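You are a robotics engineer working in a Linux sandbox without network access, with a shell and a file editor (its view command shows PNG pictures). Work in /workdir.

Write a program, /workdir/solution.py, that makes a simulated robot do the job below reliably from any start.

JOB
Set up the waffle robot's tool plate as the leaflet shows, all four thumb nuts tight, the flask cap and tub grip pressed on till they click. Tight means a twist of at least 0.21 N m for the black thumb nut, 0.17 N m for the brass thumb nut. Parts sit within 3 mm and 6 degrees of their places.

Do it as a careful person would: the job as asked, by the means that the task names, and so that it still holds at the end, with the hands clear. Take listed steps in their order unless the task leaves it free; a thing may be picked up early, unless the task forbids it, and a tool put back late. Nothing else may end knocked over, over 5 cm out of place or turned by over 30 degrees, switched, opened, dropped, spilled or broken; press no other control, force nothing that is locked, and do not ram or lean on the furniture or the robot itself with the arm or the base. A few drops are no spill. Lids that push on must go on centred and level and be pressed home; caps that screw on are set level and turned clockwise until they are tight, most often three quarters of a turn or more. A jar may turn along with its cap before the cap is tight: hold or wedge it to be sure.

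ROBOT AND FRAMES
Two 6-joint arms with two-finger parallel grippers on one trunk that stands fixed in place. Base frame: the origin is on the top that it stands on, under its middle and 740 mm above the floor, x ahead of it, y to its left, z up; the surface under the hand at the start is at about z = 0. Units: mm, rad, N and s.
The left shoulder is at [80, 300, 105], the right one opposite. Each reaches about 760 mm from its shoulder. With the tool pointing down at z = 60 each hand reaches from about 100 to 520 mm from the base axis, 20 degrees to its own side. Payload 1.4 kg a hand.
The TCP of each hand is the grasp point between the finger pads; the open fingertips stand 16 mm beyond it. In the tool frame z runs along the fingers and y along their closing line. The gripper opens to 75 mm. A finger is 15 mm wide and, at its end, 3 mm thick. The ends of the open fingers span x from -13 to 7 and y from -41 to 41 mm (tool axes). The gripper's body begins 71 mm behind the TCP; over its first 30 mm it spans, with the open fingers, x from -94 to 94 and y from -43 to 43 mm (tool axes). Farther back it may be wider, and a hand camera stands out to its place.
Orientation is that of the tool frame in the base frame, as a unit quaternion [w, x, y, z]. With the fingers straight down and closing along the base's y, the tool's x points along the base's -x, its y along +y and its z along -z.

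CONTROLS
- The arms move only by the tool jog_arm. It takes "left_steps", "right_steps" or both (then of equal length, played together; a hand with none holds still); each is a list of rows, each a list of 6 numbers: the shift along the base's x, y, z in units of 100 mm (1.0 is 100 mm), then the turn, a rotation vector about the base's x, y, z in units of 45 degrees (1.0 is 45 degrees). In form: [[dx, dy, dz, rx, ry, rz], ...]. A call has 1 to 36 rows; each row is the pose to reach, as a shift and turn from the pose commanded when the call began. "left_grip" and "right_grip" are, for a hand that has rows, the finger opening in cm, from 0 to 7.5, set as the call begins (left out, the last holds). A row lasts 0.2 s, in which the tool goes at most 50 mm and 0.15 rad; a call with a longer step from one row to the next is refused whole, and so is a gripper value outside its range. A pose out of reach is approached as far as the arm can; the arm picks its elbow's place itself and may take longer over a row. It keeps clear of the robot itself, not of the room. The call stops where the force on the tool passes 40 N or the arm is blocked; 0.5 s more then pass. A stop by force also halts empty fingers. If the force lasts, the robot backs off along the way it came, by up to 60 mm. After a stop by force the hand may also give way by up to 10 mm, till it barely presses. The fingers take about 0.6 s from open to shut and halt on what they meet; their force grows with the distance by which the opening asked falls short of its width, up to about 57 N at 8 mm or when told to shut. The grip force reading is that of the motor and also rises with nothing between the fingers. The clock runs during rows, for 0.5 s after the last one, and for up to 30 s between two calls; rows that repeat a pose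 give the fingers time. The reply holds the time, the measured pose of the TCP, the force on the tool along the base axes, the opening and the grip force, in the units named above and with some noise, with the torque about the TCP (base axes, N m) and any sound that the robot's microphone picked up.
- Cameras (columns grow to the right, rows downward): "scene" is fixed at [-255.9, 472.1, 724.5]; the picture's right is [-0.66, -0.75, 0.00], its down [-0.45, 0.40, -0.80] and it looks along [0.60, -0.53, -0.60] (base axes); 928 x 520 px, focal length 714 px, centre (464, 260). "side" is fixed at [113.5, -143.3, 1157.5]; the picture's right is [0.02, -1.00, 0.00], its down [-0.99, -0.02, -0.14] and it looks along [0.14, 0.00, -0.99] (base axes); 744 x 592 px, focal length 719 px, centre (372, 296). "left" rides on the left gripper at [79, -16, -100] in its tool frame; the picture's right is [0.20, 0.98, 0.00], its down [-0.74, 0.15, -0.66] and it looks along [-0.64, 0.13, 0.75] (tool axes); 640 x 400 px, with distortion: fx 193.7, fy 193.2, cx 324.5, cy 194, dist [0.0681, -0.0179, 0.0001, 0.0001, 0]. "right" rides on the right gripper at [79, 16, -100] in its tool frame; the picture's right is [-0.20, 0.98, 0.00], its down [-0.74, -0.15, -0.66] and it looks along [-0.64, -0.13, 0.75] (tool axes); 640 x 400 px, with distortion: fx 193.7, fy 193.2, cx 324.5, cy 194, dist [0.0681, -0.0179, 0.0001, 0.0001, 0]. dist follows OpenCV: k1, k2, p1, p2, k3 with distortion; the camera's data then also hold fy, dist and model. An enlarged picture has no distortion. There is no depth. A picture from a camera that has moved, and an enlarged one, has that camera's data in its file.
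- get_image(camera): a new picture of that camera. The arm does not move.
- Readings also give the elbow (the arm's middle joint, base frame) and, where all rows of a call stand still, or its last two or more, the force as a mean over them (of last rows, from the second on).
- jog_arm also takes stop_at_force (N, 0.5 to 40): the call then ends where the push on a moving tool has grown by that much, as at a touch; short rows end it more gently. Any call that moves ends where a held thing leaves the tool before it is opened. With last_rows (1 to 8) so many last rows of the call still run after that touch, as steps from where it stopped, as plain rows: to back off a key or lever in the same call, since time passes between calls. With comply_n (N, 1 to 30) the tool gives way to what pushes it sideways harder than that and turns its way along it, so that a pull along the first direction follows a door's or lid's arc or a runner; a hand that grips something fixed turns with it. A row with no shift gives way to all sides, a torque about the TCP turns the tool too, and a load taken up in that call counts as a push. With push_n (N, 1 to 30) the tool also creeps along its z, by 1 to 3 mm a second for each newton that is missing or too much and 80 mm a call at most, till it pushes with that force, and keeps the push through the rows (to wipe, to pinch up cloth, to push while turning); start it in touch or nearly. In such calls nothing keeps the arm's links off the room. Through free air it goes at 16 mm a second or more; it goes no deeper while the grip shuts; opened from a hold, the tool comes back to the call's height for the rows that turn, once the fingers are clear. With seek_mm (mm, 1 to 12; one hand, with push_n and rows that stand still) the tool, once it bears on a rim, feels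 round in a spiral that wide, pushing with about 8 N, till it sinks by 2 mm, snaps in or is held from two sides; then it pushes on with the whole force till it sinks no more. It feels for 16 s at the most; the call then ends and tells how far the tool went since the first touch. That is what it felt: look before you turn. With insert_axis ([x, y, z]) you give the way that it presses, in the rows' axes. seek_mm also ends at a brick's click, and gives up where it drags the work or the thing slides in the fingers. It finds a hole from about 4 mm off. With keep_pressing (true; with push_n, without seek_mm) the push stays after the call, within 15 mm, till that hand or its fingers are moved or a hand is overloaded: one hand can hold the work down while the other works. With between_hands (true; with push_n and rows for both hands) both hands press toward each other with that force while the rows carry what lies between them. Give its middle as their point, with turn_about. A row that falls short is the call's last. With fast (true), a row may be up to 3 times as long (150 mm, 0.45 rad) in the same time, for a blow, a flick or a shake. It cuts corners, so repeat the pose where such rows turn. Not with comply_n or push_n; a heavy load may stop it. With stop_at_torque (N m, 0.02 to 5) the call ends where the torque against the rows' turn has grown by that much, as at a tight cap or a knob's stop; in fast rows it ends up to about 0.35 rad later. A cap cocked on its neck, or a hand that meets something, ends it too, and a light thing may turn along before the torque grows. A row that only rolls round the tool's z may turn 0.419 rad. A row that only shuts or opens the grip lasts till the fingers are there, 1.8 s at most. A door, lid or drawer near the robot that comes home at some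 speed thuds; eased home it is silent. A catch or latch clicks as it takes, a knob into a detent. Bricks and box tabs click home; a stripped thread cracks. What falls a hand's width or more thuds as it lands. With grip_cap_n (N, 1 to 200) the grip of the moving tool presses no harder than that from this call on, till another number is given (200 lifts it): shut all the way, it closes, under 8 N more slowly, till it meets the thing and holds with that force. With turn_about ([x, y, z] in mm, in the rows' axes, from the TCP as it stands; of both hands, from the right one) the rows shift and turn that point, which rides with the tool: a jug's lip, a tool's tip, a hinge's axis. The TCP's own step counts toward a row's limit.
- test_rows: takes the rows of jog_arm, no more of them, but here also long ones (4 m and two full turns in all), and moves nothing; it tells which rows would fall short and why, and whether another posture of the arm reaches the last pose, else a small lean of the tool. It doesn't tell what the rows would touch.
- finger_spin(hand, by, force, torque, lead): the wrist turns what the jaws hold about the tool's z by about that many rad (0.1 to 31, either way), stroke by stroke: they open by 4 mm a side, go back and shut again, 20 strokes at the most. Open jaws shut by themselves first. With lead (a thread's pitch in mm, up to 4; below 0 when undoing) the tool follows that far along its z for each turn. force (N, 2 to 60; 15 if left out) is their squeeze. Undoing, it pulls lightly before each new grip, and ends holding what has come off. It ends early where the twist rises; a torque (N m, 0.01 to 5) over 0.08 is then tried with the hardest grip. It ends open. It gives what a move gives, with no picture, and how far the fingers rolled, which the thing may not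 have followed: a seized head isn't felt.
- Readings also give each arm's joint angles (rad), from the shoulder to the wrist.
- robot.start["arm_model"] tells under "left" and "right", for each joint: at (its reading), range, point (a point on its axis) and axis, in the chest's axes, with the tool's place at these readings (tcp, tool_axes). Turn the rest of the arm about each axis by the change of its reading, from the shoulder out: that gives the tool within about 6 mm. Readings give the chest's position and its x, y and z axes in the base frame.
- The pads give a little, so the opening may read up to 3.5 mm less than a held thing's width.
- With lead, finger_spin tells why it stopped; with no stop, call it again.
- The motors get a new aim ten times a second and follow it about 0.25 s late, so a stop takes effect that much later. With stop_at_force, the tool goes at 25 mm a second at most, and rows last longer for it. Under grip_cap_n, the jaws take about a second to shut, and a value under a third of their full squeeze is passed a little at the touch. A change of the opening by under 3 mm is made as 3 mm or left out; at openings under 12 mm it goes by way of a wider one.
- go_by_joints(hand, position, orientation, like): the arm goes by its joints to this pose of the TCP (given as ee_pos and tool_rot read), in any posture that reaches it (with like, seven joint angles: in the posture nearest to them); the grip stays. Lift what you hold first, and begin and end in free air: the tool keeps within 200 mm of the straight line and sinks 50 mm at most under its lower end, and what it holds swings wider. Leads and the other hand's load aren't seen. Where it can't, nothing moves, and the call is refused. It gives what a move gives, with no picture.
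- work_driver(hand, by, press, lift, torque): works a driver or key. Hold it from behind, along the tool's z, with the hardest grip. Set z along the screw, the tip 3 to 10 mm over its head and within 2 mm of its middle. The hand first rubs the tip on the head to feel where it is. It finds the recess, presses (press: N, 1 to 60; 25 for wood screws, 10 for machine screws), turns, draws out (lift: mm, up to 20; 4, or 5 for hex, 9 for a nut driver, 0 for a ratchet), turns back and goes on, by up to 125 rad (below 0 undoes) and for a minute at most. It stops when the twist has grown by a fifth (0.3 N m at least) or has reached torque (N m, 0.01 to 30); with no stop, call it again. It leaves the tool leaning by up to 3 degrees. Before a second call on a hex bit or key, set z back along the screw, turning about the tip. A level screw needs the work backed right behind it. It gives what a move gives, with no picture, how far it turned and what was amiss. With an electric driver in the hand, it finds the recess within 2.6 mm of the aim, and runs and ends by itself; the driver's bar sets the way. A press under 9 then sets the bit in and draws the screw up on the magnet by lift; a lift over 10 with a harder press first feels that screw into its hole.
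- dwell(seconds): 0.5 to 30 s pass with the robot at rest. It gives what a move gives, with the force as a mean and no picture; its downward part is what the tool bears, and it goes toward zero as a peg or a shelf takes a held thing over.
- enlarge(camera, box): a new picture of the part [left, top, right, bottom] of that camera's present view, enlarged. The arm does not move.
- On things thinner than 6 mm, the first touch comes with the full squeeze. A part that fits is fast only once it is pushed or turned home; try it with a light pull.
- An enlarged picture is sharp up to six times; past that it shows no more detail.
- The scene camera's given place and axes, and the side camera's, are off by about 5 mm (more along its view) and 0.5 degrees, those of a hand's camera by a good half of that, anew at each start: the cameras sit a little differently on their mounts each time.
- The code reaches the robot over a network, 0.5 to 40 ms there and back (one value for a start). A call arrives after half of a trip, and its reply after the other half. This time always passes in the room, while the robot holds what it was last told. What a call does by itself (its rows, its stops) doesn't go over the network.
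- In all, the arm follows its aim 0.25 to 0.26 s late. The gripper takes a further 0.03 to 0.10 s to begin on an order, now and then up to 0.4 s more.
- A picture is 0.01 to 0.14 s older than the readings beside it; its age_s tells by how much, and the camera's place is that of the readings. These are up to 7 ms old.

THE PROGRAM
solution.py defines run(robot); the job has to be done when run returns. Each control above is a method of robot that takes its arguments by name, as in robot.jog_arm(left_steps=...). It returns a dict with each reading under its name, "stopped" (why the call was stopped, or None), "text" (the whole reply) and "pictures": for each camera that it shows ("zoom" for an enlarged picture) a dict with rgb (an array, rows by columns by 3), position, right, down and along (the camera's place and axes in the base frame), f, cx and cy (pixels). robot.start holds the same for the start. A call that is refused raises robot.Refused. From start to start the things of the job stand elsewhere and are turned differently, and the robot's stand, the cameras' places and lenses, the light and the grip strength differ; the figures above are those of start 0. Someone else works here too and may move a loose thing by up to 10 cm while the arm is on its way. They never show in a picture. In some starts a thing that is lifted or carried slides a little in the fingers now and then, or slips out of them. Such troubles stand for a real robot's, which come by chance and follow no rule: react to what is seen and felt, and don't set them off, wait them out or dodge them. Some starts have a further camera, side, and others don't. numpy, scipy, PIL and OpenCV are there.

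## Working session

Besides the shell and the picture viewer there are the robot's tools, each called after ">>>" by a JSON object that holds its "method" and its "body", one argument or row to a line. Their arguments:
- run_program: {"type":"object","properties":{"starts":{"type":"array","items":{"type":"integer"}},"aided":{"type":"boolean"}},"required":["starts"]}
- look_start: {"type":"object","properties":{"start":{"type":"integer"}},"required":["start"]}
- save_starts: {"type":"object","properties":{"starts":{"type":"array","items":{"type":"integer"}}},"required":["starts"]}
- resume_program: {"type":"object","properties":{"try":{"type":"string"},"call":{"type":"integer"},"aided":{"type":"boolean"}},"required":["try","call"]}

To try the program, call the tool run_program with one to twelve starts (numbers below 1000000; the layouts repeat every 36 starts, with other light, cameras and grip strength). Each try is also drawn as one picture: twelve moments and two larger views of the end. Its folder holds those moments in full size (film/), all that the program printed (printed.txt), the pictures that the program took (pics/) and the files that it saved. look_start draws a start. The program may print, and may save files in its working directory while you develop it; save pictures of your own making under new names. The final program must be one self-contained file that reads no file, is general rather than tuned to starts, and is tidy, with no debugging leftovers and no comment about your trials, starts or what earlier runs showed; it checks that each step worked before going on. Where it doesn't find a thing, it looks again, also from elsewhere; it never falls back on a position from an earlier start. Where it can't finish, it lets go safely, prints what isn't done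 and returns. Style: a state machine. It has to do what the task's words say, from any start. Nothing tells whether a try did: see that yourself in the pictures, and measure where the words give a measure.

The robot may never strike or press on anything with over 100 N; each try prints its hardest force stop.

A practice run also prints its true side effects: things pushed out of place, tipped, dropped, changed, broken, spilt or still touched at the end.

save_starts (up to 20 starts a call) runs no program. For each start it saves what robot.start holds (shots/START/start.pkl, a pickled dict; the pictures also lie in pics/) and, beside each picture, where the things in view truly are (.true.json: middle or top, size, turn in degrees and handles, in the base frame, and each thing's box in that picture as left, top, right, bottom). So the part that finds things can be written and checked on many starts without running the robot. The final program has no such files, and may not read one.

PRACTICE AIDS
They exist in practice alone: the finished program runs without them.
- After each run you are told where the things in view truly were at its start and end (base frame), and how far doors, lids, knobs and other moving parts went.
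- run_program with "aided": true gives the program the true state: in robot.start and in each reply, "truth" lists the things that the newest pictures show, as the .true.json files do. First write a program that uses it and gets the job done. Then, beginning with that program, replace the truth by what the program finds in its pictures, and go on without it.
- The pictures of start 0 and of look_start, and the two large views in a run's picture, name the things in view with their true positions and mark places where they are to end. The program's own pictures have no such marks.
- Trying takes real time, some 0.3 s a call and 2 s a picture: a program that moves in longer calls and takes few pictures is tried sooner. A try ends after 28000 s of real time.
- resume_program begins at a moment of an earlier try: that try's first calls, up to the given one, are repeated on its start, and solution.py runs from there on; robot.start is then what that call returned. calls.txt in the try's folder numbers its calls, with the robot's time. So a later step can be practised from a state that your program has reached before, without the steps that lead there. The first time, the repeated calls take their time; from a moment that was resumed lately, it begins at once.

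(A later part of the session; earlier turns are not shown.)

```bash
cd /workdir; cat src/a_geometry.py src/b_kinematics.py src/e_parts.py
```

```text
"""Sets up the waffle robot's tool plate as its leaflet shows.

The parts are found by fitting edge models to the cameras' pictures. One Kalman filter holds
their poses together with the errors of both arms and of all cameras, and every picture refines
it. A planner picks grasps and stopovers, and a state machine takes the parts through the
leaflet's steps, checking each one. Lengths are in mm and angles in rad.
"""
import itertools
from dataclasses import dataclass, field

import cv2
import numpy as np
from scipy.spatial import ConvexHull
from scipy.spatial.transform import Rotation

# ---------------------------------------------------------------------------------- geometry

DEG = np.pi / 180
X, Y, Z = np.eye(3)


def rot(vector):
    """The rotation matrix of a rotation vector."""
    return cv2.Rodrigues(np.array(vector, float))[0]


def rotvec(matrix):
    """The rotation vector of a rotation matrix or of a pose."""
    return Rotation.from_matrix(matrix[..., :3, :3]).as_rotvec()


def frame(rotation=np.eye(3), origin=(0, 0, 0)):
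    pose = np.eye(4)
    pose[:3, :3], pose[:3, 3] = rotation, origin
    return pose


def shift(x=0.0, y=0.0, z=0.0):
    return frame(origin=(x, y, z))


def turn(axis, angle):
    return frame(rot(axis * angle))


def inv(pose):
    rotation = pose[:3, :3].T
    return frame(rotation, -rotation @ pose[:3, 3])


def apply(pose, points):
    return np.asarray(points, float) @ pose[:3, :3].T + pose[:3, 3]


def nudged(pose, twist):
    """The pose shifted by twist[:3] and turned about its own origin by twist[3:]."""
    return frame(rot(twist[3:]) @ pose[:3, :3], pose[:3, 3] + twist[:3])


def twist_between(start, end):
    """The twist that nudges one pose into another."""
    return np.r_[end[:3, 3] - start[:3, 3], rotvec(end[:3, :3] @ start[:3, :3].T)]


def lever(offset):
    """Takes a twist about one point to the same motion about the point at this offset."""
    x, y, z = offset
    matrix = np.eye(6)
    matrix[:3, 3:] = [[0, z, -y], [-z, 0, x], [y, -x, 0]]
    return matrix


def both(rotation):
    """Turns both halves of a twist into other axes."""
    return np.kron(np.eye(2), rotation[:3, :3])


def heading(pose):
    return np.arctan2(pose[1, 0], pose[0, 0])


def norm(vectors):
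    return np.linalg.norm(vectors, axis=-1)


def unit(vectors):
    return vectors / (norm(vectors)[..., None] + 1e-12)


def grid(*axes):
    """All combinations of the values on the axes, one in each row."""
    return np.stack(np.meshgrid(*axes, indexing='ij'), -1).reshape(-1, len(axes)).astype(float)
from a_geometry import *

# -------------------------------------------------------------------------------- kinematics
# The joints are counted as yaw, shoulder, elbow, pitch, swing and roll. With all at zero the
# upper arm stands upright, the forearm points ahead and the fingers point down.

SIDES = {'left': 1, 'right': -1}
FINGERS_DOWN = np.diag([-1.0, 1.0, -1.0, 1.0])
JOINT_AXES = np.array([Z, Y, Y, Y, X, Z])
UPPER_ARM, FOREARM, WRIST, TCP = 264.0, (245.0, 0.0, 60.0), 74.0, (-44.0, 0.0, -166.3)
LINKS = np.array([(0, 0, 0), (20, 0, 0), (0, 0, UPPER_ARM), FOREARM, (0, 0, -WRIST), (0, 0, 0)])
JOINT_LOW = np.array([-2.58, -1.536, -1.536, -3.107, -1.536, -2.059])
JOINT_HIGH = np.array([2.58, 2.059, 1.483, -0.035, 1.536, 2.059])
FLANGE = shift(*TCP) @ FINGERS_DOWN


def shoulder(hand):
    return np.array([60.0, 300.0 * SIDES[hand], 105.0])


def link_frames(hand, joints):
    """The frames of the six links and of the tool."""
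    frames = [shift(*shoulder(hand))]
    for axis, link, angle in zip(JOINT_AXES, LINKS, joints):
        frames.append(frames[-1] @ frame(rot(axis * angle), link))
    return frames[1:] + [frames[-1] @ FLANGE]


def tool_pose(hand, joints):
    return link_frames(hand, joints)[-1]


def solve_joints(hand, poses, offsets=0.0):
    """The joint readings for one or many tool poses, and how far they keep from their limits."""
    links = poses @ inv(FLANGE)
    x, y, z = np.moveaxis(links[..., :3, 3] - shoulder(hand), -1, 0)
    yaw = np.arctan2(y, x)
    cos, sin = np.cos(yaw)[..., None], np.sin(yaw)[..., None]
    ahead = cos * links[..., 0, :3] + sin * links[..., 1, :3]
    aside = cos * links[..., 1, :3] - sin * links[..., 0, :3]
    swing = np.arcsin(np.clip(-aside[..., 2], -1, 1))
    roll = np.arctan2(aside[..., 0], aside[..., 1])
    pitch = np.arctan2(ahead[..., 2], links[..., 2, 2])
    out = np.hypot(x, y) - LINKS[1, 0] + WRIST * np.sin(pitch)
    up = z + WRIST * np.cos(pitch)
    forearm = norm(FOREARM)
    cosine = (out ** 2 + up ** 2 - UPPER_ARM ** 2 - forearm ** 2) / (2 * UPPER_ARM * forearm)
    bend = np.arccos(np.clip(cosine, -1, 1))
    lean = np.arctan2(out, up) - np.arctan2(forearm * np.sin(bend),
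                                            UPPER_ARM + forearm * np.cos(bend))
    elbow = bend - np.arctan2(FOREARM[0], FOREARM[2])
    joints = np.stack([yaw, lean, elbow, pitch - lean - elbow, swing, roll], -1) - offsets
    spare = np.minimum(joints - JOINT_LOW, JOINT_HIGH - joints).min(-1)
    return joints, np.minimum(spare, (bend - 20 * DEG) / 3)


def gravity_torques(frames):
    """Roughly what the arm's own weight asks of each joint (N m)."""
    masses = ((1.2, (0, 0, 132)), (1.0, (120, 0, 50)), (0.4, (0, 0, 0)), (0.4, (0, 0, 0)),
              (0.7, (-10, 0, -70)))
    torques, weight, moment = np.zeros(6), 0.0, np.zeros(3)
    for joint in range(5, 0, -1):
        mass, centre = masses[joint - 1]
        weight += mass
        moment += mass * apply(frames[joint], centre)
        arm = moment - weight * frames[joint][:3, 3]
        axis = frames[joint][:3, :3] @ JOINT_AXES[joint]
        torques[joint] = 9.81e-3 * (axis[1] * arm[0] - axis[0] * arm[1])
    return torques


def read_pose(reply, hand):
    rotation = Rotation.from_quat(np.roll(reply[hand + '_tool_rot'], -1)).as_matrix()
    return frame(rotation, reply[hand + '_ee_pos'])


def camera_mount(hand):
    """The hand camera's frame (right, down, along) in the tool frame."""
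    side = SIDES[hand]
    along = unit(np.array([-0.6428, 0.1333 * side, 0.7543]))
    down = unit(np.cross(along, (0.203 * side, 0.9792, 0)))
    return frame(np.c_[np.cross(down, along), down, along], (78.7, -16.3 * side, -99.7))
from d_views import *

# ------------------------------------------------------------------------------------- parts

UPRIGHT = np.eye(4)


def lowest(shape, pose):
    return apply(pose, np.vstack(shape.solids))[:, 2].min()


@dataclass
class Pinch:
    """A place where two faces of a part can be taken between the fingers."""
    centre: tuple
    axis: np.ndarray
    width: float
    depth: float  # how far the fingertips best reach beyond the centre
    cost: float = 0.0


@dataclass(eq=False)
class Kind:
    name: str
    shape: Shape
    colour: str = 'grey'
    core: tuple = ()  # width, length, bottom and top of the plain piece by which it is spotted
    pinches: tuple = ()
    count: int = 1
    folds: int = 1  # how many times it looks the same in a turn; 0 if it is round
    fixed: bool = False
    support: float = 0.5  # the share of its edges that a picture must show
    squeeze: float = 200.0  # the most that the fingers may press on it (N)
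    tips: tuple = ((X, 0),)  # the ways it may lie on the table, the usual one first

    @property
    def freedom(self):
        return np.array([1, 1, 1, 1, 1, 1 if self.folds else 0.01])

    @property
    def rests(self):
        tipped = [turn(axis, degrees * DEG) for axis, degrees in self.tips]
        return [shift(z=-lowest(self.shape, each)) @ each for each in tipped]

    @property
    def symmetries(self):
        count = self.folds or 24
        return np.array([turn(Z, 2 * np.pi * i / count) for i in range(count)])

    def mismatch(self, pose, other):
        """How far apart two poses of such a part are: their middles, and their turn."""
        turns = norm(rotvec(pose[:3, :3].T @ (other @ self.symmetries)[:, :3, :3]))
        if not self.folds:
            turns = np.arccos(np.clip(pose[:3, 2] @ other[:3, 2], -1, 1))
        return norm(apply(pose, self.shape.middle) - apply(other, self.shape.middle)), turns.min()


def tab_pinch(kind):
    return Pinch((0, HOLE_Y[kind] + 11, 6), X, 30, 4)


KINDS = {kind.name: kind for kind in (
    Kind('plate', plate_shape(), 'grey', (350, 200, 0, 12), fixed=True),
    Kind('leaflet', leaflet_shape(), fixed=True),
    Kind('stand', stand_shape(), 'grey', (46, 46, 0, 52), folds=4, fixed=True),
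    Kind('cradle', mount_shape('cradle'), 'blue', (58, 130, 0, 16),
         (Pinch((0, -45, 9), X, 58, 6), Pinch((0, -10, 9), X, 58, 6, 1),
          Pinch((0, 40, 9), X, 58, 6, 4), tab_pinch('cradle'))),
    Kind('holder', mount_shape('holder'), 'red', (58, 58, 0, 36),
         (tab_pinch('holder'), Pinch((0, -5, 22), X, 58, 10, 0.5), Pinch((0, 0, 24), Y, 58, 9, 2))),
    Kind('dock', mount_shape('dock'), 'black', (70, 54, 0, 12),
         (tab_pinch('dock'), Pinch((25, 0, 7), Y, 54, 4, 3), Pinch((-25, 0, 7), Y, 54, 4, 3))),
    Kind('nut', nut_shape(28, 19, 8.7), 'black', (28, 28, 5, 16), (Pinch((0, 0, 10.5), X, 28, 7),),
         count=3, folds=0),
    Kind('body', fork_body_shape(), 'grey', (60, 44, 0, 16),
         (Pinch((0, 0, 13), X, 60, 3.5), Pinch((0, 0, 13), Y, 44, 3.5), Pinch((0, 0, 8), X, 60, 5),
          Pinch((0, 0, 8), Y, 44, 5)), folds=2),
    Kind('skewer', skewer_shape(), 'white', (12, 36, 0, 12),
         (Pinch((0, 0, 9.5), X, 12, 2), Pinch((0, 9, 9.5), X, 12, 2), Pinch((0, -9, 9.5), X, 12, 2, 0.5),
          Pinch((0, 0, 7), X, 12, 4), Pinch((0, 0, 11), Y, 36, 2, 4)), count=2),
    Kind('clamp', clamp_shape(), 'grey', (60, 36, 0, 16),
         (Pinch((0, 0, 9), X, 60, 6), Pinch((0, 0, 9), Y, 36, 6)), folds=2),
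    Kind('brass', nut_shape(24, 18, 6.6), 'yellow', (24, 24, 5, 16), (Pinch((0, 0, 10.5), X, 24, 7),),
         folds=0),
    Kind('tub', tub_shape(), 'white', (50, 122, 0, 36),
         (Pinch((0, 10, 30), X, 50, 12), Pinch((0, 47, 26), X, 50, 10), Pinch((0, -30, 30), X, 50, 12, 2),
          Pinch((0, 48, 28), Y, 26, 6, 4)),
         support=0.45),
    Kind('flask', flask_shape(), 'white', (46, 46, 14, 26), (Pinch((0, 0, 68), X, 21, 12),), folds=0,
         support=0.45),
    Kind('grip', grip_shape(), 'grey', (32, 22, 0, 27),
         (Pinch((0, 0, 13.5), X, 32, 8), Pinch((0, 0, 13.5), X, 32, 2, 1), Pinch((0, 0, 13.5), Y, 22, 8),
          Pinch((0, 0, 13.5), Z, 27, 6, 1)), folds=2, tips=((X, 90), (X, 0))),
    Kind('cap', cap_shape(), 'yellow', (29, 29, 0, 18), (Pinch((0, 0, 10), X, 29, 7),), folds=0),
    Kind('brush', brush_shape(), 'green', (30, 30, 48, 72), (Pinch((0, 0, 61), X, 30, 9),), folds=0),
    Kind('pull', pull_shape(), 'corded', (51, 37, 0, 32),
         (Pinch((0, 0, 18), Y, 37, 11), Pinch((0, 0, 18), X, 51, 11)), folds=2, support=0.45),
)}
OPEN_FINGERS = Kind('fingers', open_fingers_shape(), fixed=True, support=0.6)


@dataclass(eq=False)
class Step:
    """One part's place in the leaflet."""
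    label: str
    part: str
    base: str  # the part that it sits on
    seat: tuple  # where it ends, in that part's frame
    travel: float  # how far above its seat it first meets anything
    lead: float = 0.0  # the pitch of a nut's thread
    twist: float = 0.0  # at which a nut is tight (N m)
    clicks: bool = False


def leaflet_steps():
    names = {'cradle': 'tub cradle', 'holder': 'flask holder', 'dock': 'fork dock'}
    for part, name in names.items():
        yield Step(name, part, 'plate', (STUD_X[part], STUD_Y - HOLE_Y[part], PLATE_TOP), 22)
    for part, name in names.items():
        yield Step(f'black nut of the {name}', 'nut', 'plate', (STUD_X[part], STUD_Y, 22), 12, 1.25, 0.21)
    yield Step('fork body', 'body', 'dock', (0, 0, 4), 8)
    yield Step('left skewer', 'skewer', 'body', (-19, 0, 10), 6)
    yield Step('right skewer', 'skewer', 'body', (19, 0, 10), 6)
    yield Step('fork clamp', 'clamp', 'body', (0, 0, 19.5), 25.5)
    yield Step('brass nut', 'brass', 'body', (0, 0, 35.5), 9.5, 1.0, 0.17)
    yield Step('batter tub', 'tub', 'cradle', (0, 0, 4), 12)
    yield Step('flask', 'flask', 'holder', (0, 0, 4), 32)
    yield Step('tub grip', 'grip', 'tub', (0, 49, 36), 9, clicks=True)
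    yield Step('flask cap', 'cap', 'flask', (0, 0, 78), 14, clicks=True)
    yield Step('oil brush', 'brush', 'plate', (*TUBE, 16), 48)
    yield Step('pull block', 'pull', 'plate', (*PULL_PINS, PLATE_TOP), 14)
```

```bash
cd /workdir; cat src/f_world.py; cat dev/hooks.py
```

```text
from e_parts import *

# ------------------------------------------------------------------------------------- world
# The filter's state holds, for each arm, the errors named below, for each fixed camera a twist,
# and for each body a twist about its origin, in the axes of the table or of the hand holding it.

OFFSET, SLOP, FLEX, PLAY, BASE, TIP, MOUNT = (slice(6 * i, 6 * i + 6) for i in range(7))
SLOP_SIZE = np.array([0.13, 0.05, 0.06, 0.08, 0.1, 0.1]) * DEG
SLOP_TRAVEL = np.array([2, 15, 15, 10, 3, 3]) * DEG
ARM_ERRORS = np.r_[np.full(6, 2.5 * DEG), SLOP_SIZE, np.array([0, 0.05, 0.07, 0.15, 0.15, 0]) * DEG,
                   np.array([0, 0, 0, 0.15, 0.15, 0.1]) * DEG, 6, 6, 6, 0.4 * DEG, 0.4 * DEG, 0,
                   0.5, 0.3, 0.7, np.full(3, 0.1 * DEG), 3, 2.5, 3.5, np.full(3, 0.25 * DEG)]
CAMERA_ERRORS = np.r_[6, 6, 6, np.full(3, 0.6 * DEG)]


def spread(across, up, tilt, yaw):
    """Standard deviations of a twist, from mm and degrees."""
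    return np.array([across, across, up, tilt * DEG, tilt * DEG, yaw * DEG])


@dataclass(eq=False)
class Body:
    kind: Kind
    slot: slice
    local: np.ndarray = None  # its pose on the table or in the hand; None while it is not found
    hand: str = None
    width: float = 0.0  # of the place where it is held
    misses: int = 0  # pictures in a row that should have shown it and did not
    loose: bool = False  # it may have moved since it was last seen
    merit: float = 0.0  # how convincing its best sighting was
    sure: bool = False  # a second picture has borne it out
    fitted: bool = False


class World:
    """What is known of the bodies' poses and of the robot's errors."""

    def __init__(self, fixed_cameras, joints):
        sizes = [ARM_ERRORS] * 2 + [CAMERA_ERRORS] * len(fixed_cameras)
        ends = np.cumsum([len(size) for size in sizes]).tolist()
        self.slots = {name: slice(start, end)
                      for name, start, end in zip([*SIDES, *fixed_cameras], [0] + ends, ends)}
        kinds = [kind for kind in KINDS.values() for _ in range(kind.count)]
        self.bodies = [Body(kind, slice(ends[-1] + 6 * i, ends[-1] + 6 * i + 6))
                       for i, kind in enumerate(kinds)]
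        self.fingers = {hand: Body(OPEN_FINGERS, slice(-6, None), np.eye(4), hand) for hand in SIDES}
        self.errors = np.zeros(ends[-1])
        self.cov = np.diag(np.r_[np.concatenate(sizes), np.zeros(6 * len(kinds) + 6)] ** 2)
        self.joints = dict(joints)

    def named(self, name):
        return [body for body in self.bodies if body.kind.name == name]

    def found(self):
        return [body for body in self.bodies if body.local is not None]

    def missing(self):
        return [body for body in self.bodies if body.local is None]

    def floor(self, point):
        """The height of the plate or the table at a point."""
        plate = self.named('plate')[0].local
        return PLATE_TOP * (plate is not None and (abs(apply(inv(plate), point)[:2]) < (175, 100)).all())

    def settled(self, kind, pose):
        """The nearest pose in which a part lies on the table or on the plate."""
        ups = [(rest @ twin)[2, :3] for rest in kind.rests for twin in kind.symmetries]
        up = pose[:3, :3] @ max(ups, key=lambda each: each @ pose[2, :3])
        middle = apply(pose, kind.shape.middle)
        level = about(middle, np.r_[0, 0, 0, np.cross(up, Z)]) @ pose
        return shift(z=self.floor(middle) - lowest(kind.shape, level)) @ level

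    def follow(self, hand, joints):
        """Takes new joint readings; the slop of a joint that has moved is partly forgotten."""
        kept = np.exp(-abs(joints - self.joints[hand]) / SLOP_TRAVEL)
        index = np.arange(len(self.cov))[self.slots[hand]][SLOP]
        self.errors[index] *= kept
        self.cov[index] *= kept[:, None]
        self.cov[:, index] *= kept
        self.cov[index, index] += (1 - kept ** 2) * SLOP_SIZE ** 2
        self.joints[hand] = joints

    def joint_errors(self, hand, joints):
        errors = self.errors[self.slots[hand]]
        torques = gravity_torques(link_frames(hand, joints + errors[OFFSET]))
        loads = np.array([np.ones(6), np.ones(6), torques, np.tanh(torques / 0.05)])
        return (errors[:24].reshape(4, 6) * loads).sum(0), loads

    def base(self, hand):
        return about(shoulder(hand), self.errors[self.slots[hand]][BASE])

    def tip(self, hand):
        return nudged(np.eye(4), self.errors[self.slots[hand]][TIP])

    def mount(self, hand):
        return nudged(camera_mount(hand), self.errors[self.slots[hand]][MOUNT])

    def links(self, hand, joints=None):
        """The true frames of an arm's links and tool."""
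        joints = self.joints[hand] if joints is None else joints
        frames = self.base(hand) @ link_frames(hand, joints + self.joint_errors(hand, joints)[0])
        frames[-1] = frames[-1] @ self.tip(hand)
        return frames

    def tool(self, hand, joints=None):
        return self.links(hand, joints)[-1]

    def solve(self, hand, poses):
        """The joint readings for true tool poses, roughly, and their distance from the limits."""
        offsets = self.errors[self.slots[hand]][OFFSET]
        return solve_joints(hand, inv(self.base(hand)) @ poses @ inv(self.tip(hand)), offsets)

    def readings_for(self, hand, pose):
        """The joint readings at which the tool truly has this pose."""
        joints = self.solve(hand, pose)[0]
        offsets = self.errors[self.slots[hand]][OFFSET]
        return joints + offsets - self.joint_errors(hand, joints)[0]

    def _tool_rows(self, hand, joints, point):
        """How the state moves a point that rides with the tool."""
        frames = self.links(hand, joints)
        axes = np.einsum('jab,jb->ja', frames[:6, :3, :3], JOINT_AXES)
        by_joint = np.c_[np.cross(axes, point - frames[:6, :3, 3]), axes].T
        rows = np.zeros((6, len(self.cov)))
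        own = rows[:, self.slots[hand]]
        own[:, :24] = np.hstack([by_joint * load for load in self.joint_errors(hand, joints)[1]])
        own[:, BASE] = lever(point - shoulder(hand))
        own[:, TIP] = lever(point - frames[-1, :3, 3]) @ both(frames[-1])
        return frames[-1], rows

    def _camera_rows(self, view, point):
        if view.camera not in SIDES:
            pose = nudged(view.given, self.errors[self.slots[view.camera]])
            rows = np.zeros((6, len(self.cov)))
            rows[:, self.slots[view.camera]] = lever(point - pose[:3, 3])
            return pose, rows
        tool, rows = self._tool_rows(view.camera, view.joints, point)
        pose = tool @ self.mount(view.camera)
        rows[:, self.slots[view.camera]][:, MOUNT] = lever(point - pose[:3, 3]) @ both(tool)
        return pose, rows

    def _body_rows(self, body, point):
        tool, rows = np.eye(4), np.zeros((6, len(self.cov)))
        if body.hand:
            tool, rows = self._tool_rows(body.hand, self.joints[body.hand], point)
        rows[:, body.slot] = lever(point - apply(tool, body.local[:3, 3])) @ both(tool)
        return rows

    def pose(self, body):
        return self.tool(body.hand) @ body.local if body.hand else body.local

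    def aim(self, view):
        """Gives a view the best estimate of its camera's pose."""
        view.pose = self._camera_rows(view, np.zeros(3))[0]

    def table_doubt(self, view, point):
        """How uncertain the table's height and slope at a point are, as a camera sees them."""
        rows = self._camera_rows(view, point)[1] * np.array([0, 0, 1, 1, 1, 0])[:, None]
        return rows @ self.cov @ rows.T

    def _define(self, body, local, rows, deviations):
        """Gives a body a new pose that depends on the state as the rows say."""
        shared = rows @ self.cov
        own = shared @ rows.T + np.diag(deviations ** 2)
        self.cov[body.slot], self.cov[:, body.slot] = shared, shared.T
        self.cov[body.slot, body.slot] = own
        body.local, body.misses, body.loose = local, 0, True

    def put(self, body, pose, deviations, beside=None):
        """Sets a body on the table, or relative to another body."""
        rows = self._body_rows(beside, pose[:3, 3]) if beside else np.zeros((6, len(self.cov)))
        body.hand = None
        self._define(body, pose, rows, deviations * body.kind.freedom)

    def take(self, body, hand, pose, deviations):
        """Makes a body, which is at this pose, ride with a hand."""
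        tool, tool_rows = self._tool_rows(hand, self.joints[hand], pose[:3, 3])
        rows = both(tool).T @ (self._body_rows(body, pose[:3, 3]) - tool_rows)
        body.hand = hand
        self._define(body, inv(tool) @ pose, rows, deviations)

    def loosen(self, body, deviations):
        self.cov[body.slot, body.slot] += np.diag(deviations ** 2)
        body.loose = True

    def _correct(self, change):
        self.errors += change[:len(self.errors)]
        for body in self.found():
            body.local = nudged(body.local, change[body.slot])

    def _sight_rows(self, view, body):
        """A body's pose, and how the state moves its middle relative to a camera."""
        pose = self.pose(body)
        middle = apply(pose, body.kind.shape.middle)
        view.pose, camera_rows = self._camera_rows(view, middle)
        return pose, middle, self._body_rows(body, middle) - camera_rows

    def _absorb(self, view, body, fit, gate):
        """Updates the state with a fit, unless the surprise is beyond the gate."""
        shape, (pose, middle, rows) = body.kind.shape, self._sight_rows(view, body)
        seen = inv(view.pose) @ fit.motion @ pose @ shift(*shape.middle)
        sight = middle - view.eye
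        bias = np.diag(np.r_[np.full(3, 0.08), np.full(3, 0.12 / shape.radius)] ** 2)
        bias[:3, :3] += np.outer(sight, sight) * (0.15 / shape.radius) ** 2
        bias *= 1 + 3 / view.scale_at(middle) ** 2
        damping = np.linalg.inv(np.eye(6) + fit.information @ bias)
        information, pull = damping @ fit.information, damping @ fit.pull
        total = np.zeros(len(self.cov))
        for attempt in range(3):
            gap = twist_between(pose @ shift(*shape.middle), view.pose @ seen) + rows @ total
            wanted = pull + information @ gap
            shared = self.cov @ rows.T
            expected = rows @ shared
            gain = np.linalg.inv(np.eye(6) + information @ expected)
            if attempt == 0:
                answer = gain @ wanted
                rest = gap - expected @ answer
                if answer @ expected @ answer + rest @ information @ rest + 2 * rest @ pull > gate:
                    return False
            change = shared @ gain @ wanted - total
            self._correct(change)
            total += change
            pose, middle, rows = self._sight_rows(view, body)
            if abs(change[:len(self.errors)]).max() < 0.5:
                break
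        self.cov -= shared @ gain @ information @ shared.T
        self.cov = (self.cov + self.cov.T) / 2
        return True

    def shown_edges(self, view, body):
        others = [(other.kind.shape, self.pose(other)) for other in self.found() if other is not body]
        return visible_edges(view, body.kind.shape, self.pose(body), others)

    def observe(self, view):
        """Refines everything with a picture. Tells how well it showed each body in it."""
        self.aim(view)
        edges = {body: self.shown_edges(view, body) for body in self.found() if body.kind.core}
        in_view = sorted((body for body in edges if len(edges[body]) >= 20),
                         key=lambda body: (body.loose, body.hand is not None, -len(edges[body])))
        first = {body: self.pose(body) for body in in_view}
        settled = [body for body in in_view if not body.loose and not body.hand]
        together = None
        if settled:
            _, middle, rows = self._sight_rows(view, settled[0])
            pooled = np.vstack([edges[body] for body in settled])
            together = about(middle, search(view, pooled, middle, rows @ self.cov @ rows.T))
        supports = {}
        for body in in_view:
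            now = moved(edges[body], self.pose(body) @ inv(first[body]))
            supports[body] = self._measure(view, body, now, together if body in settled else None)
            if supports[body] >= body.kind.support:
                together = None
        return supports

    def measure(self, view, body, motion=None):
        """Refines everything with one body, which may be known to be seen after a motion."""
        edges = self.shown_edges(view, body)
        return self._measure(view, body, edges, motion) if len(edges) >= 20 else 0.0

    def observe_fingers(self, view):
        """Learns how a camera sits on its hand from the open fingers' outline."""
        body = self.fingers[view.camera]
        pose = self._sight_rows(view, body)[0]
        edges = moved(body.kind.shape.creases[:, :6], pose)
        support = self._measure(view, body, edges[view.shows(edges[:, :3])], None)
        return support >= body.kind.support

    def _measure(self, view, body, edges, motion):
        """Fits one body. If it is not where it should be, looks whether it has moved a little."""
        pose, middle, rows = self._sight_rows(view, body)
        cov = rows @ self.cov @ rows.T + np.diag((spread(0.2, 0.2, 0.1, 0.1) * body.kind.freedom) ** 2)
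        if motion is None:
            start = search(view, edges, middle, cov)
        else:
            start = twist_between(shift(*middle), motion @ shift(*middle))
        fit = refine(view, edges, middle, cov, start)
        if fit.support >= body.kind.support and self._absorb(view, body, fit, 30):
            body.misses, body.loose = 0, False
            return fit.support
        jolt = (spread(2, 2, 5, 5) if body.hand else spread(3, 0.5, 0.5, 4)) * body.kind.freedom
        if not body.kind.fixed:
            cov += both(self.tool(body.hand)) @ np.diag(jolt ** 2) @ both(self.tool(body.hand)).T \
                if body.hand else np.diag(jolt ** 2)
            again = refine(view, edges, middle, cov, search(view, edges, middle, cov))
            if again.support >= max(body.kind.support + 0.1, fit.support - 0.02):
                self.loosen(body, jolt)
                if self._absorb(view, body, again, 60):
                    body.misses, body.loose = 0, False
                    return again.support
        whole = len(body.kind.shape.edges(apply(inv(pose), view.eye))[0])
        body.misses += len(edges) > 0.6 * whole and view.scale_at(middle) > 0.7
        return min(fit.support, body.kind.support - 0.01)
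"""Development wrapper: logs calls, states and annotated views; supports resuming."""
import sys,os,time,pickle,json,traceback,copy,re
os.environ.setdefault('OMP_NUM_THREADS','1')
sys.path[:0]=['/workdir/src','/workdir/dev']
import j_job
from j_job import *
from data import draw
from PIL import Image
CFG=json.load(open('/workdir/dev/cfg.json'))
T0=time.time();LOG=None;N=[0];V=[0]
def log(*a):
    LOG.write('[%d|%ds] '%(N[0],time.time()-T0)+' '.join(str(x) for x in a)+'\n');LOG.flush()
def f(v,d=1): return '['+' '.join('%.*f'%(d,x) for x in v)+']'
def tw(t): return f(t[:3])+f(t[3:]/DEG)
STD=re.compile(r'^(t|(left|right)_[a-z_ ]+|chest [a-z]+|(left|right) joints allow.*):')
class Proxy:
    def __init__(s,r): s.r=r;s.start=r.start;s.Refused=r.Refused
    def __getattr__(s,n):
        if n.startswith('__'): raise AttributeError(n)
        def call(**k):
            N[0]+=1
            r=getattr(s.r,n)(**k)
            if n not in('enlarge','get_image'):
                h=k.get('hand') or ('left' if 'left_steps' in k else 'right')
                extra=' | '.join(l for l in r['text'].split('\n') if l and not STD.match(l))
                o={a:(round(b,2) if isinstance(b,float) else b) for a,b in k.items() if not a.endswith('steps') and a!='hand'}
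                rows=k.get(h+'_steps')
                if h+'_ee_pos' in r: log('   ',n[:6],h[0],len(rows) if rows else '',f(np.array(rows[-1][:3])*100) if rows else '',o or '','->',f(r[h+'_ee_pos']),'F',f(r[h+'_force'],0),'M',f(r[h+'_moment'],2),'gap',r[h+'_finger_gap'],r[h+'_gripper_force'],r['stopped'] or '',extra)
                else: log('   ',n,r['text'][:400])
                if r.get('truth'): TRUTH[:]=r['truth']
            return r
        return call
TRUTH=[]
_obs=World.observe
def observe(w,v):
    S=_obs(w,v);V[0]+=1
    log('  view',V[0],v.camera,' '.join('%s %.2f'%(b.kind.name,s) for b,s in S.items()))
    if CFG.get('pics',1):
        im=draw(w,v,1);Image.fromarray(im).save('v%03d.jpg'%V[0],quality=85)
    if CFG.get('keep'): pickle.dump((v.camera,v.rgb,v.given,v.focal,v.centre,v.pose,v.screens and [m for _,m in v.screens],[(b.kind.name,w.pose(b),b.hand) for b in w.found()]),open('v%03d.pkl'%V[0],'wb'))
    J=JOB[0]
    if J.body is not None and J.move is not None and J.body.hand and J.steps: log('      held err',tw(twist_between(J.target(),w.pose(J.body))),'slide',tw(twist_between(inv(J.move.grasp),J.body.local)))
    return S
World.observe=observe
JOB=[None]
class P(pickle.Pickler):
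    def persistent_id(s,o):
        if isinstance(o,Kind): return ('kind',o.name)
        if isinstance(o,Proxy): return ('robot',)
        if isinstance(o,Grasps): return ('grasps',o.kind.name)
class U(pickle.Unpickler):
    def persistent_load(s,p):
        if p[0]=='robot': return s.robot
        k=KINDS.get(p[1],OPEN_FINGERS)
        return k if p[0]=='kind' else Grasps(k)
def wrap(name):
    fn=getattr(Job,name)
    def state(J,*a):
        if not a:
            with open('s%04d_%s.pkl'%(N[0],name),'wb') as o: P(o).dump((J,V[0])) if name in CFG.get('save',['choose','insert','tighten','press']) else None
            if not os.path.getsize(o.name): os.remove(o.name)
        m=J.move;info=''
        if name=='approach':
            T=J.grasp_pose();info='%s %s w%d tilt %d skew %d at %s -> %s'%(J.body.kind.name,m.hand,m.width,np.degrees(np.arcsin(-T[2,0])),m.skew/DEG,f(J.body.local[:3,3],0),'final' if m.final else f(m.target[:3,3],0))
        if name=='choose' and J.steps:
            info='%s try %d missing %s'%(J.step.label,J.tries,[b.kind.name for b in J.world.missing()])
            if J.step.label==CFG.get('stop'): log('STOP');return None
        if name in('release','withdraw','tighten','press') and J.body.hand: info=tw(twist_between(J.target(),J.world.pose(J.body)))
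        log(name.upper(),info)
        try: r=fn(J,*a)
        except (Slipped,Blocked) as e: log('!!',type(e).__name__);raise
        if name=='withdraw' and J.body.local is not None and J.body.fitted: log('      final err',tw(twist_between(J.last_goal,J.body.local)))
        return r
    def outer(J,*a):
        if name=='withdraw': J.last_goal=J.goal()
        return state(J,*a)
    outer.__name__=name
    setattr(Job,name,outer)
src=open('/workdir/src/j_job.py').read()
STATES=re.findall(r'def (\w+)\(self\)',src[src.index('# -- the states'):])
for n in STATES:
    if n not in CFG.get('nolog',['height']): wrap(n)
def run(robot):
    global LOG,T0
    LOG=open('log.txt','w');T0=time.time();N[0]=V[0]=0;R=Proxy(robot)
    try:
        if CFG.get('resume') and robot.start.get('t',0)>0:
            u=U(open('/workdir/runs/'+CFG['resume'],'rb'));u.robot=R;J,V[0]=u.load();JOB[0]=J
            m=re.search(r's(\d+)_(\w+)\.pkl',CFG['resume']);N[0]=int(m[1]);first=getattr(J,CFG.get('state') or m[2])
            if CFG.get('fresh_steps',1): J.steps=[s for s in leaflet_steps() if s.label in [x.label for x in J.steps]]
            if CFG.get('script'): exec(open(CFG['script']).read(),dict(globals(),J=J,R=R));return
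            J.survey=first;J.run()
        else:
            J=JOB[0]=Job(R)
            if CFG.get('skip'): J.steps=[s for s in J.steps if not any(k in s.label for k in CFG['skip'])]
            J.run()
    except Exception: log(traceback.format_exc());print(traceback.format_exc()[-900:])
    print('real',round(time.time()-T0),'s calls',N[0])
```

```bash
cd /workdir; cat src/h_planner.py
```

```text
from g_finder import *

# ----------------------------------------------------------------------------------- planner

FINGER_PROFILE = np.array([(15.8, -6, 2.7), (0, -20, 5.5), (-12, -30, 7.6), (-24, -40, 12.5),
                           (-33, -50, 16), (-54, -60, 25)])  # z, back edge, thickness


def finger_points():
    """Points on a finger whose pad is at y = 0."""
    levels = np.r_[np.arange(15.8, -13, -4.0), np.arange(-18, -55, -6.0)]
    back, thick = (np.interp(-levels, -FINGER_PROFILE[:, 0], FINGER_PROFILE[:, i]) for i in (1, 2))
    points = [(x, y, z) for z, rear, out in zip(levels, back, thick)
              for x, y in ((6, 0), (6, out), (-4, out), ((rear - 4) / 2, out), (rear, out / 2), (rear, 0))]
    return np.array(points + [(1, 0, 15.8), (1, 2.7, 15.8)])


FINGER_POINTS = finger_points()
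BODY_POINTS = np.vstack([
    grid(np.linspace(-93, 8, 7), np.linspace(-48, 48, 7), [-62]),
    grid([-93], np.linspace(-42, 42, 7), [-49]), grid([-72], np.linspace(-42, 42, 7), [-44]),
    grid([25, 45, 65], [-20, 0, 20], [-100]), grid([76, 92], np.linspace(-32, 32, 5), [-95]),
    grid([104], np.linspace(-32, 32, 5), [-115]),
    [(-44 + r * np.cos(a), r * np.sin(a), z) for a in np.arange(16) * np.pi / 8
     for r, z in ((45, -100), (95, -140))]])


def fingers_at(opening):
    points = FINGER_POINTS + Y * opening / 2
    return np.r_[points, points * (1, -1, 1)]


def outline_points(shape):
    """Points on a shape that stand for it when its way is checked."""
    return np.r_[shape.creases[::4, :3], shape.flanks[::2, :3], np.vstack(shape.solids)]


class Terrain:
    """The height of everything on the table, widened by a narrow and by a broad margin."""
    CORNER, SIZE = np.array([-400.0, -1000.0]), (1300, 2000)

    def __init__(self, things, room=True):
        heights = np.zeros(self.SIZE, np.float32)
        if room:
            heights[int(770 - self.CORNER[0]):] = 600
            for x, y, radius, height in ((0, 0, 58, 75), (-25, 0, 45, 600), (60, 300, 52, 190),
                                         (60, -300, 52, 190)):
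                cv2.circle(heights, self._cells(np.array([x, y]))[::-1].tolist(), radius, height, -1)
            for side in (1, -1):
                (x0, y0), (x1, y1) = self._cells(np.array([(15, 300 * side - 105), (105, 300 * side + 105)]))
                np.maximum(heights[x0:x1, y0:y1], 14, out=heights[x0:x1, y0:y1])
        for shape, pose in things:
            for corners, planes in zip(shape.solids, shape.planes):
                self._add(heights, apply(pose, corners), planes @ inv(pose))
        self.bare = heights
        self.narrow, self.broad = (
            cv2.dilate(heights, cv2.getStructuringElement(cv2.MORPH_ELLIPSE, (size, size)))
            for size in (5, 19))

    def _cells(self, points):
        cells = (points[..., :2] + (0.5 - self.CORNER).astype(np.float32)).astype(np.int32)
        return np.clip(cells, 0, np.array(self.SIZE, np.int32) - 1)

    def _add(self, heights, corners, planes):
        cells = self._cells(corners)
        low, high = cells.min(0), cells.max(0) + 1
        inside = np.zeros(high - low, np.uint8)
        cv2.fillConvexPoly(inside, cv2.convexHull(cells[:, ::-1] - low[::-1]), 1)
        x, y = (np.arange(a, b) + offset for a, b, offset in zip(low, high, self.CORNER))
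        top = np.full(inside.shape, corners[:, 2].max())
        for a, b, c, d in planes[planes[:, 2] > 0.3]:
            top = np.minimum(top, -(a * x[:, None] + b * y + d) / c)
        patch = heights[low[0]:high[0], low[1]:high[1]]
        np.maximum(patch, top * inside, out=patch, casting='unsafe')

    def under(self, heights, poses, points):
        """Points that ride with each of the poses: their own heights and those beneath them."""
        placed = (np.c_[points, np.ones(len(points))].astype(np.float32)
                  @ np.swapaxes(poses[..., :3, :], -1, -2).astype(np.float32))
        cells = self._cells(placed)
        return placed[..., 2], heights[cells[..., 0], cells[..., 1]]

    def gap(self, heights, poses, points):
        return np.subtract(*self.under(heights, poses, points)).min(-1)

    def admits(self, tools, openings):
        """Whether the hand can come straight down to these poses."""
        free = self.gap(self.broad, tools, BODY_POINTS) > 4
        for opening in np.unique(openings):
            chosen = free & (openings == opening)
            free[chosen] = self.gap(self.narrow, tools[chosen], fingers_at(opening)) > 1.1
        return free


def terrain_of(world, but=()):
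    return Terrain([(body.kind.shape, body.local) for body in world.found()
                    if not body.hand and body not in but])


@dataclass
class Move:
    """One pick and the placing that follows it."""
    hand: str
    grasp: np.ndarray  # the tool's pose in the part's frame
    centre: np.ndarray
    width: float
    twin: np.ndarray  # the symmetry by which the part is taken
    skew: float  # by how much the fingers meet it askew
    target: np.ndarray  # where the part is set down; for a final move, the symmetry at its goal
    final: bool


def skewed(tools, centres, skew):
    """Tool poses turned about upright axes through the centres (columns)."""
    turned = turn(Z, skew) @ tools
    turned[..., 3:] += centres - turn(Z, skew) @ centres
    return turned


def approach_opening(width, skew=0.0):
    return np.minimum(width + 14 + 50 * abs(skew), OPEN)


def release_opening(width):
    return width + 5


class Grasps:
    """All the ways to hold one kind of part."""

    def __init__(self, kind):
        self.kind, rows = kind, []
        for pinch, side, angle, less in itertools.product(kind.pinches, (1, -1), range(0, 360, 10),
                                                          (0, 2, 4)):
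            closing = pinch.axis * side
            along = rot(closing * angle * DEG) @ (Y if closing[2] else -Z)
            origin = pinch.centre + along * (pinch.depth - less - FINGER_PROFILE[0, 0])
            if side > 0 or kind.folds == 1:
                rows.append((frame(np.c_[np.cross(closing, along), closing, along], origin),
                             (*pinch.centre, 1), pinch.width, pinch.cost + 0.3 * less))
        self.tools, self.centres, self.widths, self.costs = map(np.array, zip(*rows))
        self._clear = {}

    def clear_of_part(self, pose):
        """Which grasps come from above and past the part itself, as it lies at a pose."""
        up = pose[2, :3]
        key = tuple(np.round(up * 4) + 0.0)
        if key not in self._clear:
            level = frame(pose[:3, :3], (0, 0, 100))
            tools, terrain = level @ self.tools, Terrain([(self.kind.shape, level)], room=False)
            clear = (tools[:, 2, 2] < -np.cos(62 * DEG)) & (abs(tools[:, 2, 1]) < 0.25)
            for openings in (approach_opening(self.widths), self.widths + 8):
                clear[clear] = terrain.admits(tools[clear], openings[clear])
            self._clear[key] = clear
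        return self._clear[key]

    def rate(self, world, terrain, poses, rise, openings, spare=1.5 * DEG, skew=0.0):
        """What it costs each hand to use each grasp at each pose: [pose, hand, grasp]."""
        costs = np.full((len(poses), 2, len(self.tools)), np.inf)
        at, grasp = np.nonzero([self.clear_of_part(pose) for pose in poses])
        tools = skewed(poses[at] @ self.tools[grasp], poses[at] @ self.centres[grasp, :, None], skew)
        tilt = np.arccos(np.clip(-tools[:, 2, 2], -1, 1))
        own = self.costs[grasp] + 2.5 * tilt ** 2 + 0.3 * tilt
        spares = np.array([np.minimum(*(world.solve(hand, shift(z=height) @ tools)[1]
                                        for height in (0, rise))) for hand in SIDES])
        inner = np.array([norm(tools[:, :2, 3] - shoulder(hand)[:2]) for hand in SIDES])
        usable = spares > spare
        tried = usable.any(0)
        tried[tried] = terrain.admits(tools[tried], openings[grasp[tried]])
        for i in range(2):
            good = usable[i] & tried
            strain = 2 * np.exp(-spares[i, good] / (4 * DEG)) + 3 * ramp(inner[i, good], 190, 110)
            costs[at[good], i, grasp[good]] = own[good] + strain
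        return costs


def stopovers(world, kind, terrain, count):
    """Free places on the table or the plate where a part can be set down and taken anew."""
    random = np.random.default_rng(0)
    points = outline_points(kind.shape)
    for rest in kind.rests:
        draws = random.uniform((130, -480, -np.pi), (480, 480, np.pi), (12 * count, 3))
        draws[::2, 1] /= 3
        draws = draws[abs(draws[:, 1] - world.named('plate')[0].local[1, 3]) < 520]
        middle = apply(rest, kind.shape.middle)
        poses = np.array([shift(x, y) @ turn(Z, yaw) @ shift(*-middle[:2]) @ rest for x, y, yaw in draws])
        floor = terrain.under(terrain.bare, poses, points)[1].min(1)
        ceiling = terrain.under(terrain.broad, poses, points)[1].max(1)
        poses[:, 2, 3] += floor
        yield from poses[(ceiling - floor < 1) & ((floor < 1) | (abs(floor - PLATE_TOP) < 1))][:count]


REGRASP_COST = 5.0


def plan_move(world, body, step, goal, grasps, count=120):
    """The first move of the cheapest way to bring a body to its goal, or None."""
    kind, terrain = body.kind, terrain_of(world, but=[body])
    twins, skew = kind.symmetries, 0.0
    picks = grasps.rate(world, terrain, body.local @ twins, 10, approach_opening(grasps.widths))
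    if not np.isfinite(picks).any():
        around = terrain_of(world)
        for skew in np.array([10, -10, 20, -20, 30, -30, 40, -40]) * DEG:
            picks = grasps.rate(world, around, body.local @ twins, 5,
                                approach_opening(grasps.widths, skew), 0.5 * DEG, skew)
            if np.isfinite(picks).any():
                break
    ends = grasps.rate(world, terrain, goal @ twins, step.travel + 8, release_opening(grasps.widths),
                       3 * DEG)
    tilt = np.arccos(np.clip(-grasps.tools[:, 2, 2], -1, 1))
    ends += np.where(tilt > DEG, np.inf, 0) if step.lead else 4 * tilt ** 2
    targets, placings = twins, ends
    if not np.isfinite(picks).any() or not np.isfinite(ends).any():
        return None
    if skew or (picks.min(0) + ends.min(0)).min() > picks.min() + ends.min() + REGRASP_COST:
        stops = np.array(list(stopovers(world, kind, terrain, count if kind.folds else count // 8)))
        turned = (stops[:, None] @ twins).reshape(-1, 4, 4)
        stays = grasps.rate(world, terrain, turned, 15, approach_opening(grasps.widths), 4 * DEG)
        targets = np.r_[targets, turned]
        for _ in range(3):
            onward = (stays + placings.min(0)).reshape(len(stops), -1).min(1) + REGRASP_COST
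            onward += 0.05 * stops[:, 2, 3]
            placings = np.r_[ends, stays + np.repeat(onward, len(twins))[:, None, None]]
        if skew:
            placings[:len(twins)] = np.inf
    totals = picks + placings.min(0)
    if not np.isfinite(totals).any():
        return None
    twin, hand, grasp = np.unravel_index(totals.argmin(), totals.shape)
    target = placings[:, hand, grasp].argmin()
    return Move(list(SIDES)[hand], grasps.tools[grasp], grasps.centres[grasp], grasps.widths[grasp],
                twins[twin], skew, targets[target], target < len(twins))


def raised(world, hand, tools, heights):
    """Tool poses lifted by each of the heights and leant outward as far as the arm needs it.

    Gives the poses, their joint readings and whether they are in reach, as [pose, height].
    """
    outward = unit((tools[:, :3, 3] - shoulder(hand)) * (1, 1, 0))
    leans = np.cross(outward, Z)[:, None] * (np.arange(0, 70, 2) * DEG)[:, None]
    turns = Rotation.from_rotvec(leans.reshape(-1, 3)).as_matrix().reshape(len(tools), 1, -1, 3, 3)
    poses = np.tile(tools[:, None, None], (1, len(heights), turns.shape[2], 1, 1))
    poses[..., :3, :3] = turns @ poses[..., :3, :3]
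    poses[..., 2, 3] += np.array(heights)[:, None]
    joints, spare = world.solve(hand, poses)
    good = spare >= np.clip(world.solve(hand, tools)[1], 0, 1.5 * DEG)[:, None, None] - 1e-6
    first = (*np.indices(good.shape[:2]), np.where(good.any(2), good.argmax(2), spare.argmax(2)))
    return poses[first], joints[first], good.any(2)


def plan_way(world, hand, goal, opening):
    """Joint readings that take the hand and its load over everything to the goal readings."""
    start = world.joints[hand]
    line = np.linspace(start, goal, int(max(abs(goal - start) * (30, 30, 25, 20, 20, 11))) + 2)
    tools = np.array([world.tool(hand, joints) for joints in line])
    loads = [apply(body.local, outline_points(body.kind.shape)) for body in world.found() if body.hand == hand]
    points = np.vstack([BODY_POINTS, fingers_at(opening)[::3], *loads])
    poses, joints, in_reach = raised(world, hand, tools, np.arange(0, 330, 10))
    joints += (line - world.solve(hand, tools)[0])[:, None]
    terrain = terrain_of(world)
    unseen = max([np.vstack(body.kind.shape.solids)[:, 2].max() for body in world.missing()], default=0)
    blocked = terrain.gap(np.maximum(terrain.broad, min(unseen, 140)), poses, points) < 14
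    levels = np.arange(blocked.shape[1])
    needs = np.minimum((blocked * (levels + 1)).max(1), (in_reach * levels).max(1))
    index = np.arange(len(line))
    chosen = (needs - np.maximum(abs(index[:, None] - index) - 1, 0)).max(1)
    chosen = np.minimum(chosen, (in_reach * levels).max(1))
    return np.r_[joints[0, :chosen[0]], joints[index, chosen], joints[-1, :chosen[-1]][::-1]]
```

```bash
cd /workdir; tail -n 30 runs/009_start5/log.txt | cut -c1-420; tail -n 8 runs/009_start5/calls.txt | cut -c1-400; ls runs/009_start5 | head -80
```

```text
[155|287s]     jog_ar l 33 [-204.5 207.1 106.9]  -> [196.7 538.2 307.0] F [1 2 2] M [0.02 0.01 -0.03] gap 34.8 0.2  
[156|295s]     jog_ar r 36 [160.5 240.7 -130.5]  -> [356.3 -296.5 172.7] F [-3 -1 -2] M [0.00 -0.03 -0.09] gap 63.3 0.1  
[157|302s]     jog_ar r 35 [-156.7 233.7 -122.6]  -> [199.3 -62.1 51.0] F [1 -0 2] M [-0.06 0.02 -0.02] gap 63.3 0.0  
[158|303s]     jog_ar r 2 [0.0 0.0 0.0] {'right_grip': np.float64(4.2)} -> [199.6 -62.4 50.5] F [-1 -0 0] M [-0.02 -0.01 -0.03] gap 42.3 0.0  
[159|304s]   view 30 right nut 0.73
[160|305s]     jog_ar r 5 [-0.4 -0.3 -20.0]  -> [199.3 -63.3 31.1] F [0 -0 1] M [-0.03 0.04 -0.03] gap 42.3 0.0  
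[161|306s]   view 31 right nut 0.84
[161|306s] GRASP 
[162|307s]     jog_ar r 2 [-0.5 0.8 -6.2]  -> [198.8 -62.4 23.6] F [-1 -3 0] M [-0.02 0.04 0.02] gap 42.3 0.0  
[163|308s]     jog_ar r 2 [-0.1 -0.0 -2.7]  -> [198.2 -62.1 22.2] F [0 -0 2] M [-0.01 0.06 0.06] gap 42.3 0.2  
[164|310s]     jog_ar r 2 [0.0 0.0 0.0] {'grip_cap_n': 200.0, 'right_grip': 0.0} -> [199.1 -62.3 21.7] F [-1 -3 1] M [0.00 0.03 0.00] gap 26.1 55.7  
[165|311s]     jog_ar r 3 [0.4 -0.0 8.8]  -> [198.5 -61.7 29.8] F [0 -0 -3] M [0.05 0.00 0.03] gap 26.1 56.2  
[166|312s]   view 32 right nut 0.85
[166|312s]       held err [-45.6 145.9 -14.1][-0.1 0.2 120.3] slide [-0.6 -0.2 0.6][0.0 -0.1 -0.0]
[166|312s] CARRY 
[167|322s]     jog_ar r 27 [40.2 -143.2 37.3]  -> [239.2 -205.9 69.0] F [2 0 1] M [-0.01 0.01 0.05] gap 26.1 55.7  
[168|323s]   view 33 right cradle 0.92 plate 0.73 holder 0.94 nut 0.77
[168|323s]       held err [1.0 -0.6 26.5][-0.2 -0.5 0.4] slide [-0.6 -0.3 0.6][0.1 -0.1 -0.0]
[168|323s] INSERT 
[169|325s]     jog_ar r 4 [-1.1 0.8 -12.0]  -> [238.6 -205.3 56.7] F [-0 -0 2] M [-0.05 0.00 0.04] gap 26.1 55.6  
[170|326s]     jog_ar r 2 [-0.5 0.2 0.3]  -> [238.3 -205.0 56.8] F [0 -0 2] M [0.00 0.02 0.05] gap 26.1 56.0  
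[171|327s]   view 34 right cradle 0.90 nut 0.81
[171|327s]       held err [0.0 0.1 14.2][-0.2 -0.2 -0.0] slide [-0.6 -0.3 0.5][0.2 -0.1 -0.0]
[172|330s]     jog_ar r 5 [-0.1 0.1 -6.3]  -> [238.0 -204.9 51.0] F [1 0 1] M [-0.01 0.04 0.01] gap 26.1 56.0  
[172|330s] TIGHTEN [-0.1 0.0 8.5][-0.1 -0.0 -0.3]
[173|362s]     finger r   {'by': 31, 'force': 20, 'torque': 0.27, 'lead': 1.25} -> [235.4 -210.8 46.2] F [1 3 1] M [-0.11 -0.02 0.03] gap 26.4 15.8 the arm has no room for the strokes fingers rolled: 1.972 | strokes: 5 | stopped: the arm has no room for the strokes
[173|362s] WITHDRAW 
[174|365s]     jog_ar r 8 [0.4 -0.4 30.0]  -> [235.6 -210.8 47.1] F [2 2 -2] M [-0.09 -0.42 0.03] gap 26.1 53.7 stopped in row 4 (right hand): the force on the tool passed its limit at 41 N (the readings are from after the stop); the commanded pose is now the measured one stops so far: 1, the hardest at 41 N | stopped in row 4 (right hand): the force on the tool passed its limit at 41 N (the readings are from after t
[174|365s] !! Blocked
[174|365s] GIVE_UP 
167 285.2 s jog_arm
168 285.2 s enlarge
169 286.7 s jog_arm
170 287.6 s jog_arm
171 287.6 s enlarge
172 289.2 s jog_arm
173 325.0 s finger_spin
174 326.2 s jog_arm
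calls.txt
film
film.png
log.txt
pics
printed.txt
s0060_choose.pkl
s0073_insert.pkl
s0088_choose.pkl
s0104_insert.pkl
s0121_choose.pkl
s0138_insert.pkl
s0153_choose.pkl
s0168_insert.pkl
s0172_tighten.pkl
solution.py
v001.jpg
v001.pkl
v002.jpg
v002.pkl
v003.jpg
v003.pkl
v004.jpg
v004.pkl
v005.jpg
v005.pkl
v006.jpg
v006.pkl
v007.jpg
v007.pkl
v008.jpg
v008.pkl
v009.jpg
v009.pkl
v010.jpg
v010.pkl
v011.jpg
v011.pkl
v012.jpg
v012.pkl
v013.jpg
v013.pkl
v014.jpg
v014.pkl
v015.jpg
v015.pkl
v016.jpg
v016.pkl
v017.jpg
v017.pkl
v018.jpg
v018.pkl
v019.jpg
v019.pkl
v020.jpg
v020.pkl
v021.jpg
v021.pkl
v022.jpg
v022.pkl
v023.jpg
v023.pkl
v024.jpg
v024.pkl
v025.jpg
v025.pkl
v026.jpg
v026.pkl
v027.jpg
v027.pkl
v028.jpg
v028.pkl
v029.jpg
v029.pkl
v030.jpg
v030.pkl
v031.jpg
v031.pkl
v032.jpg
v032.pkl
```

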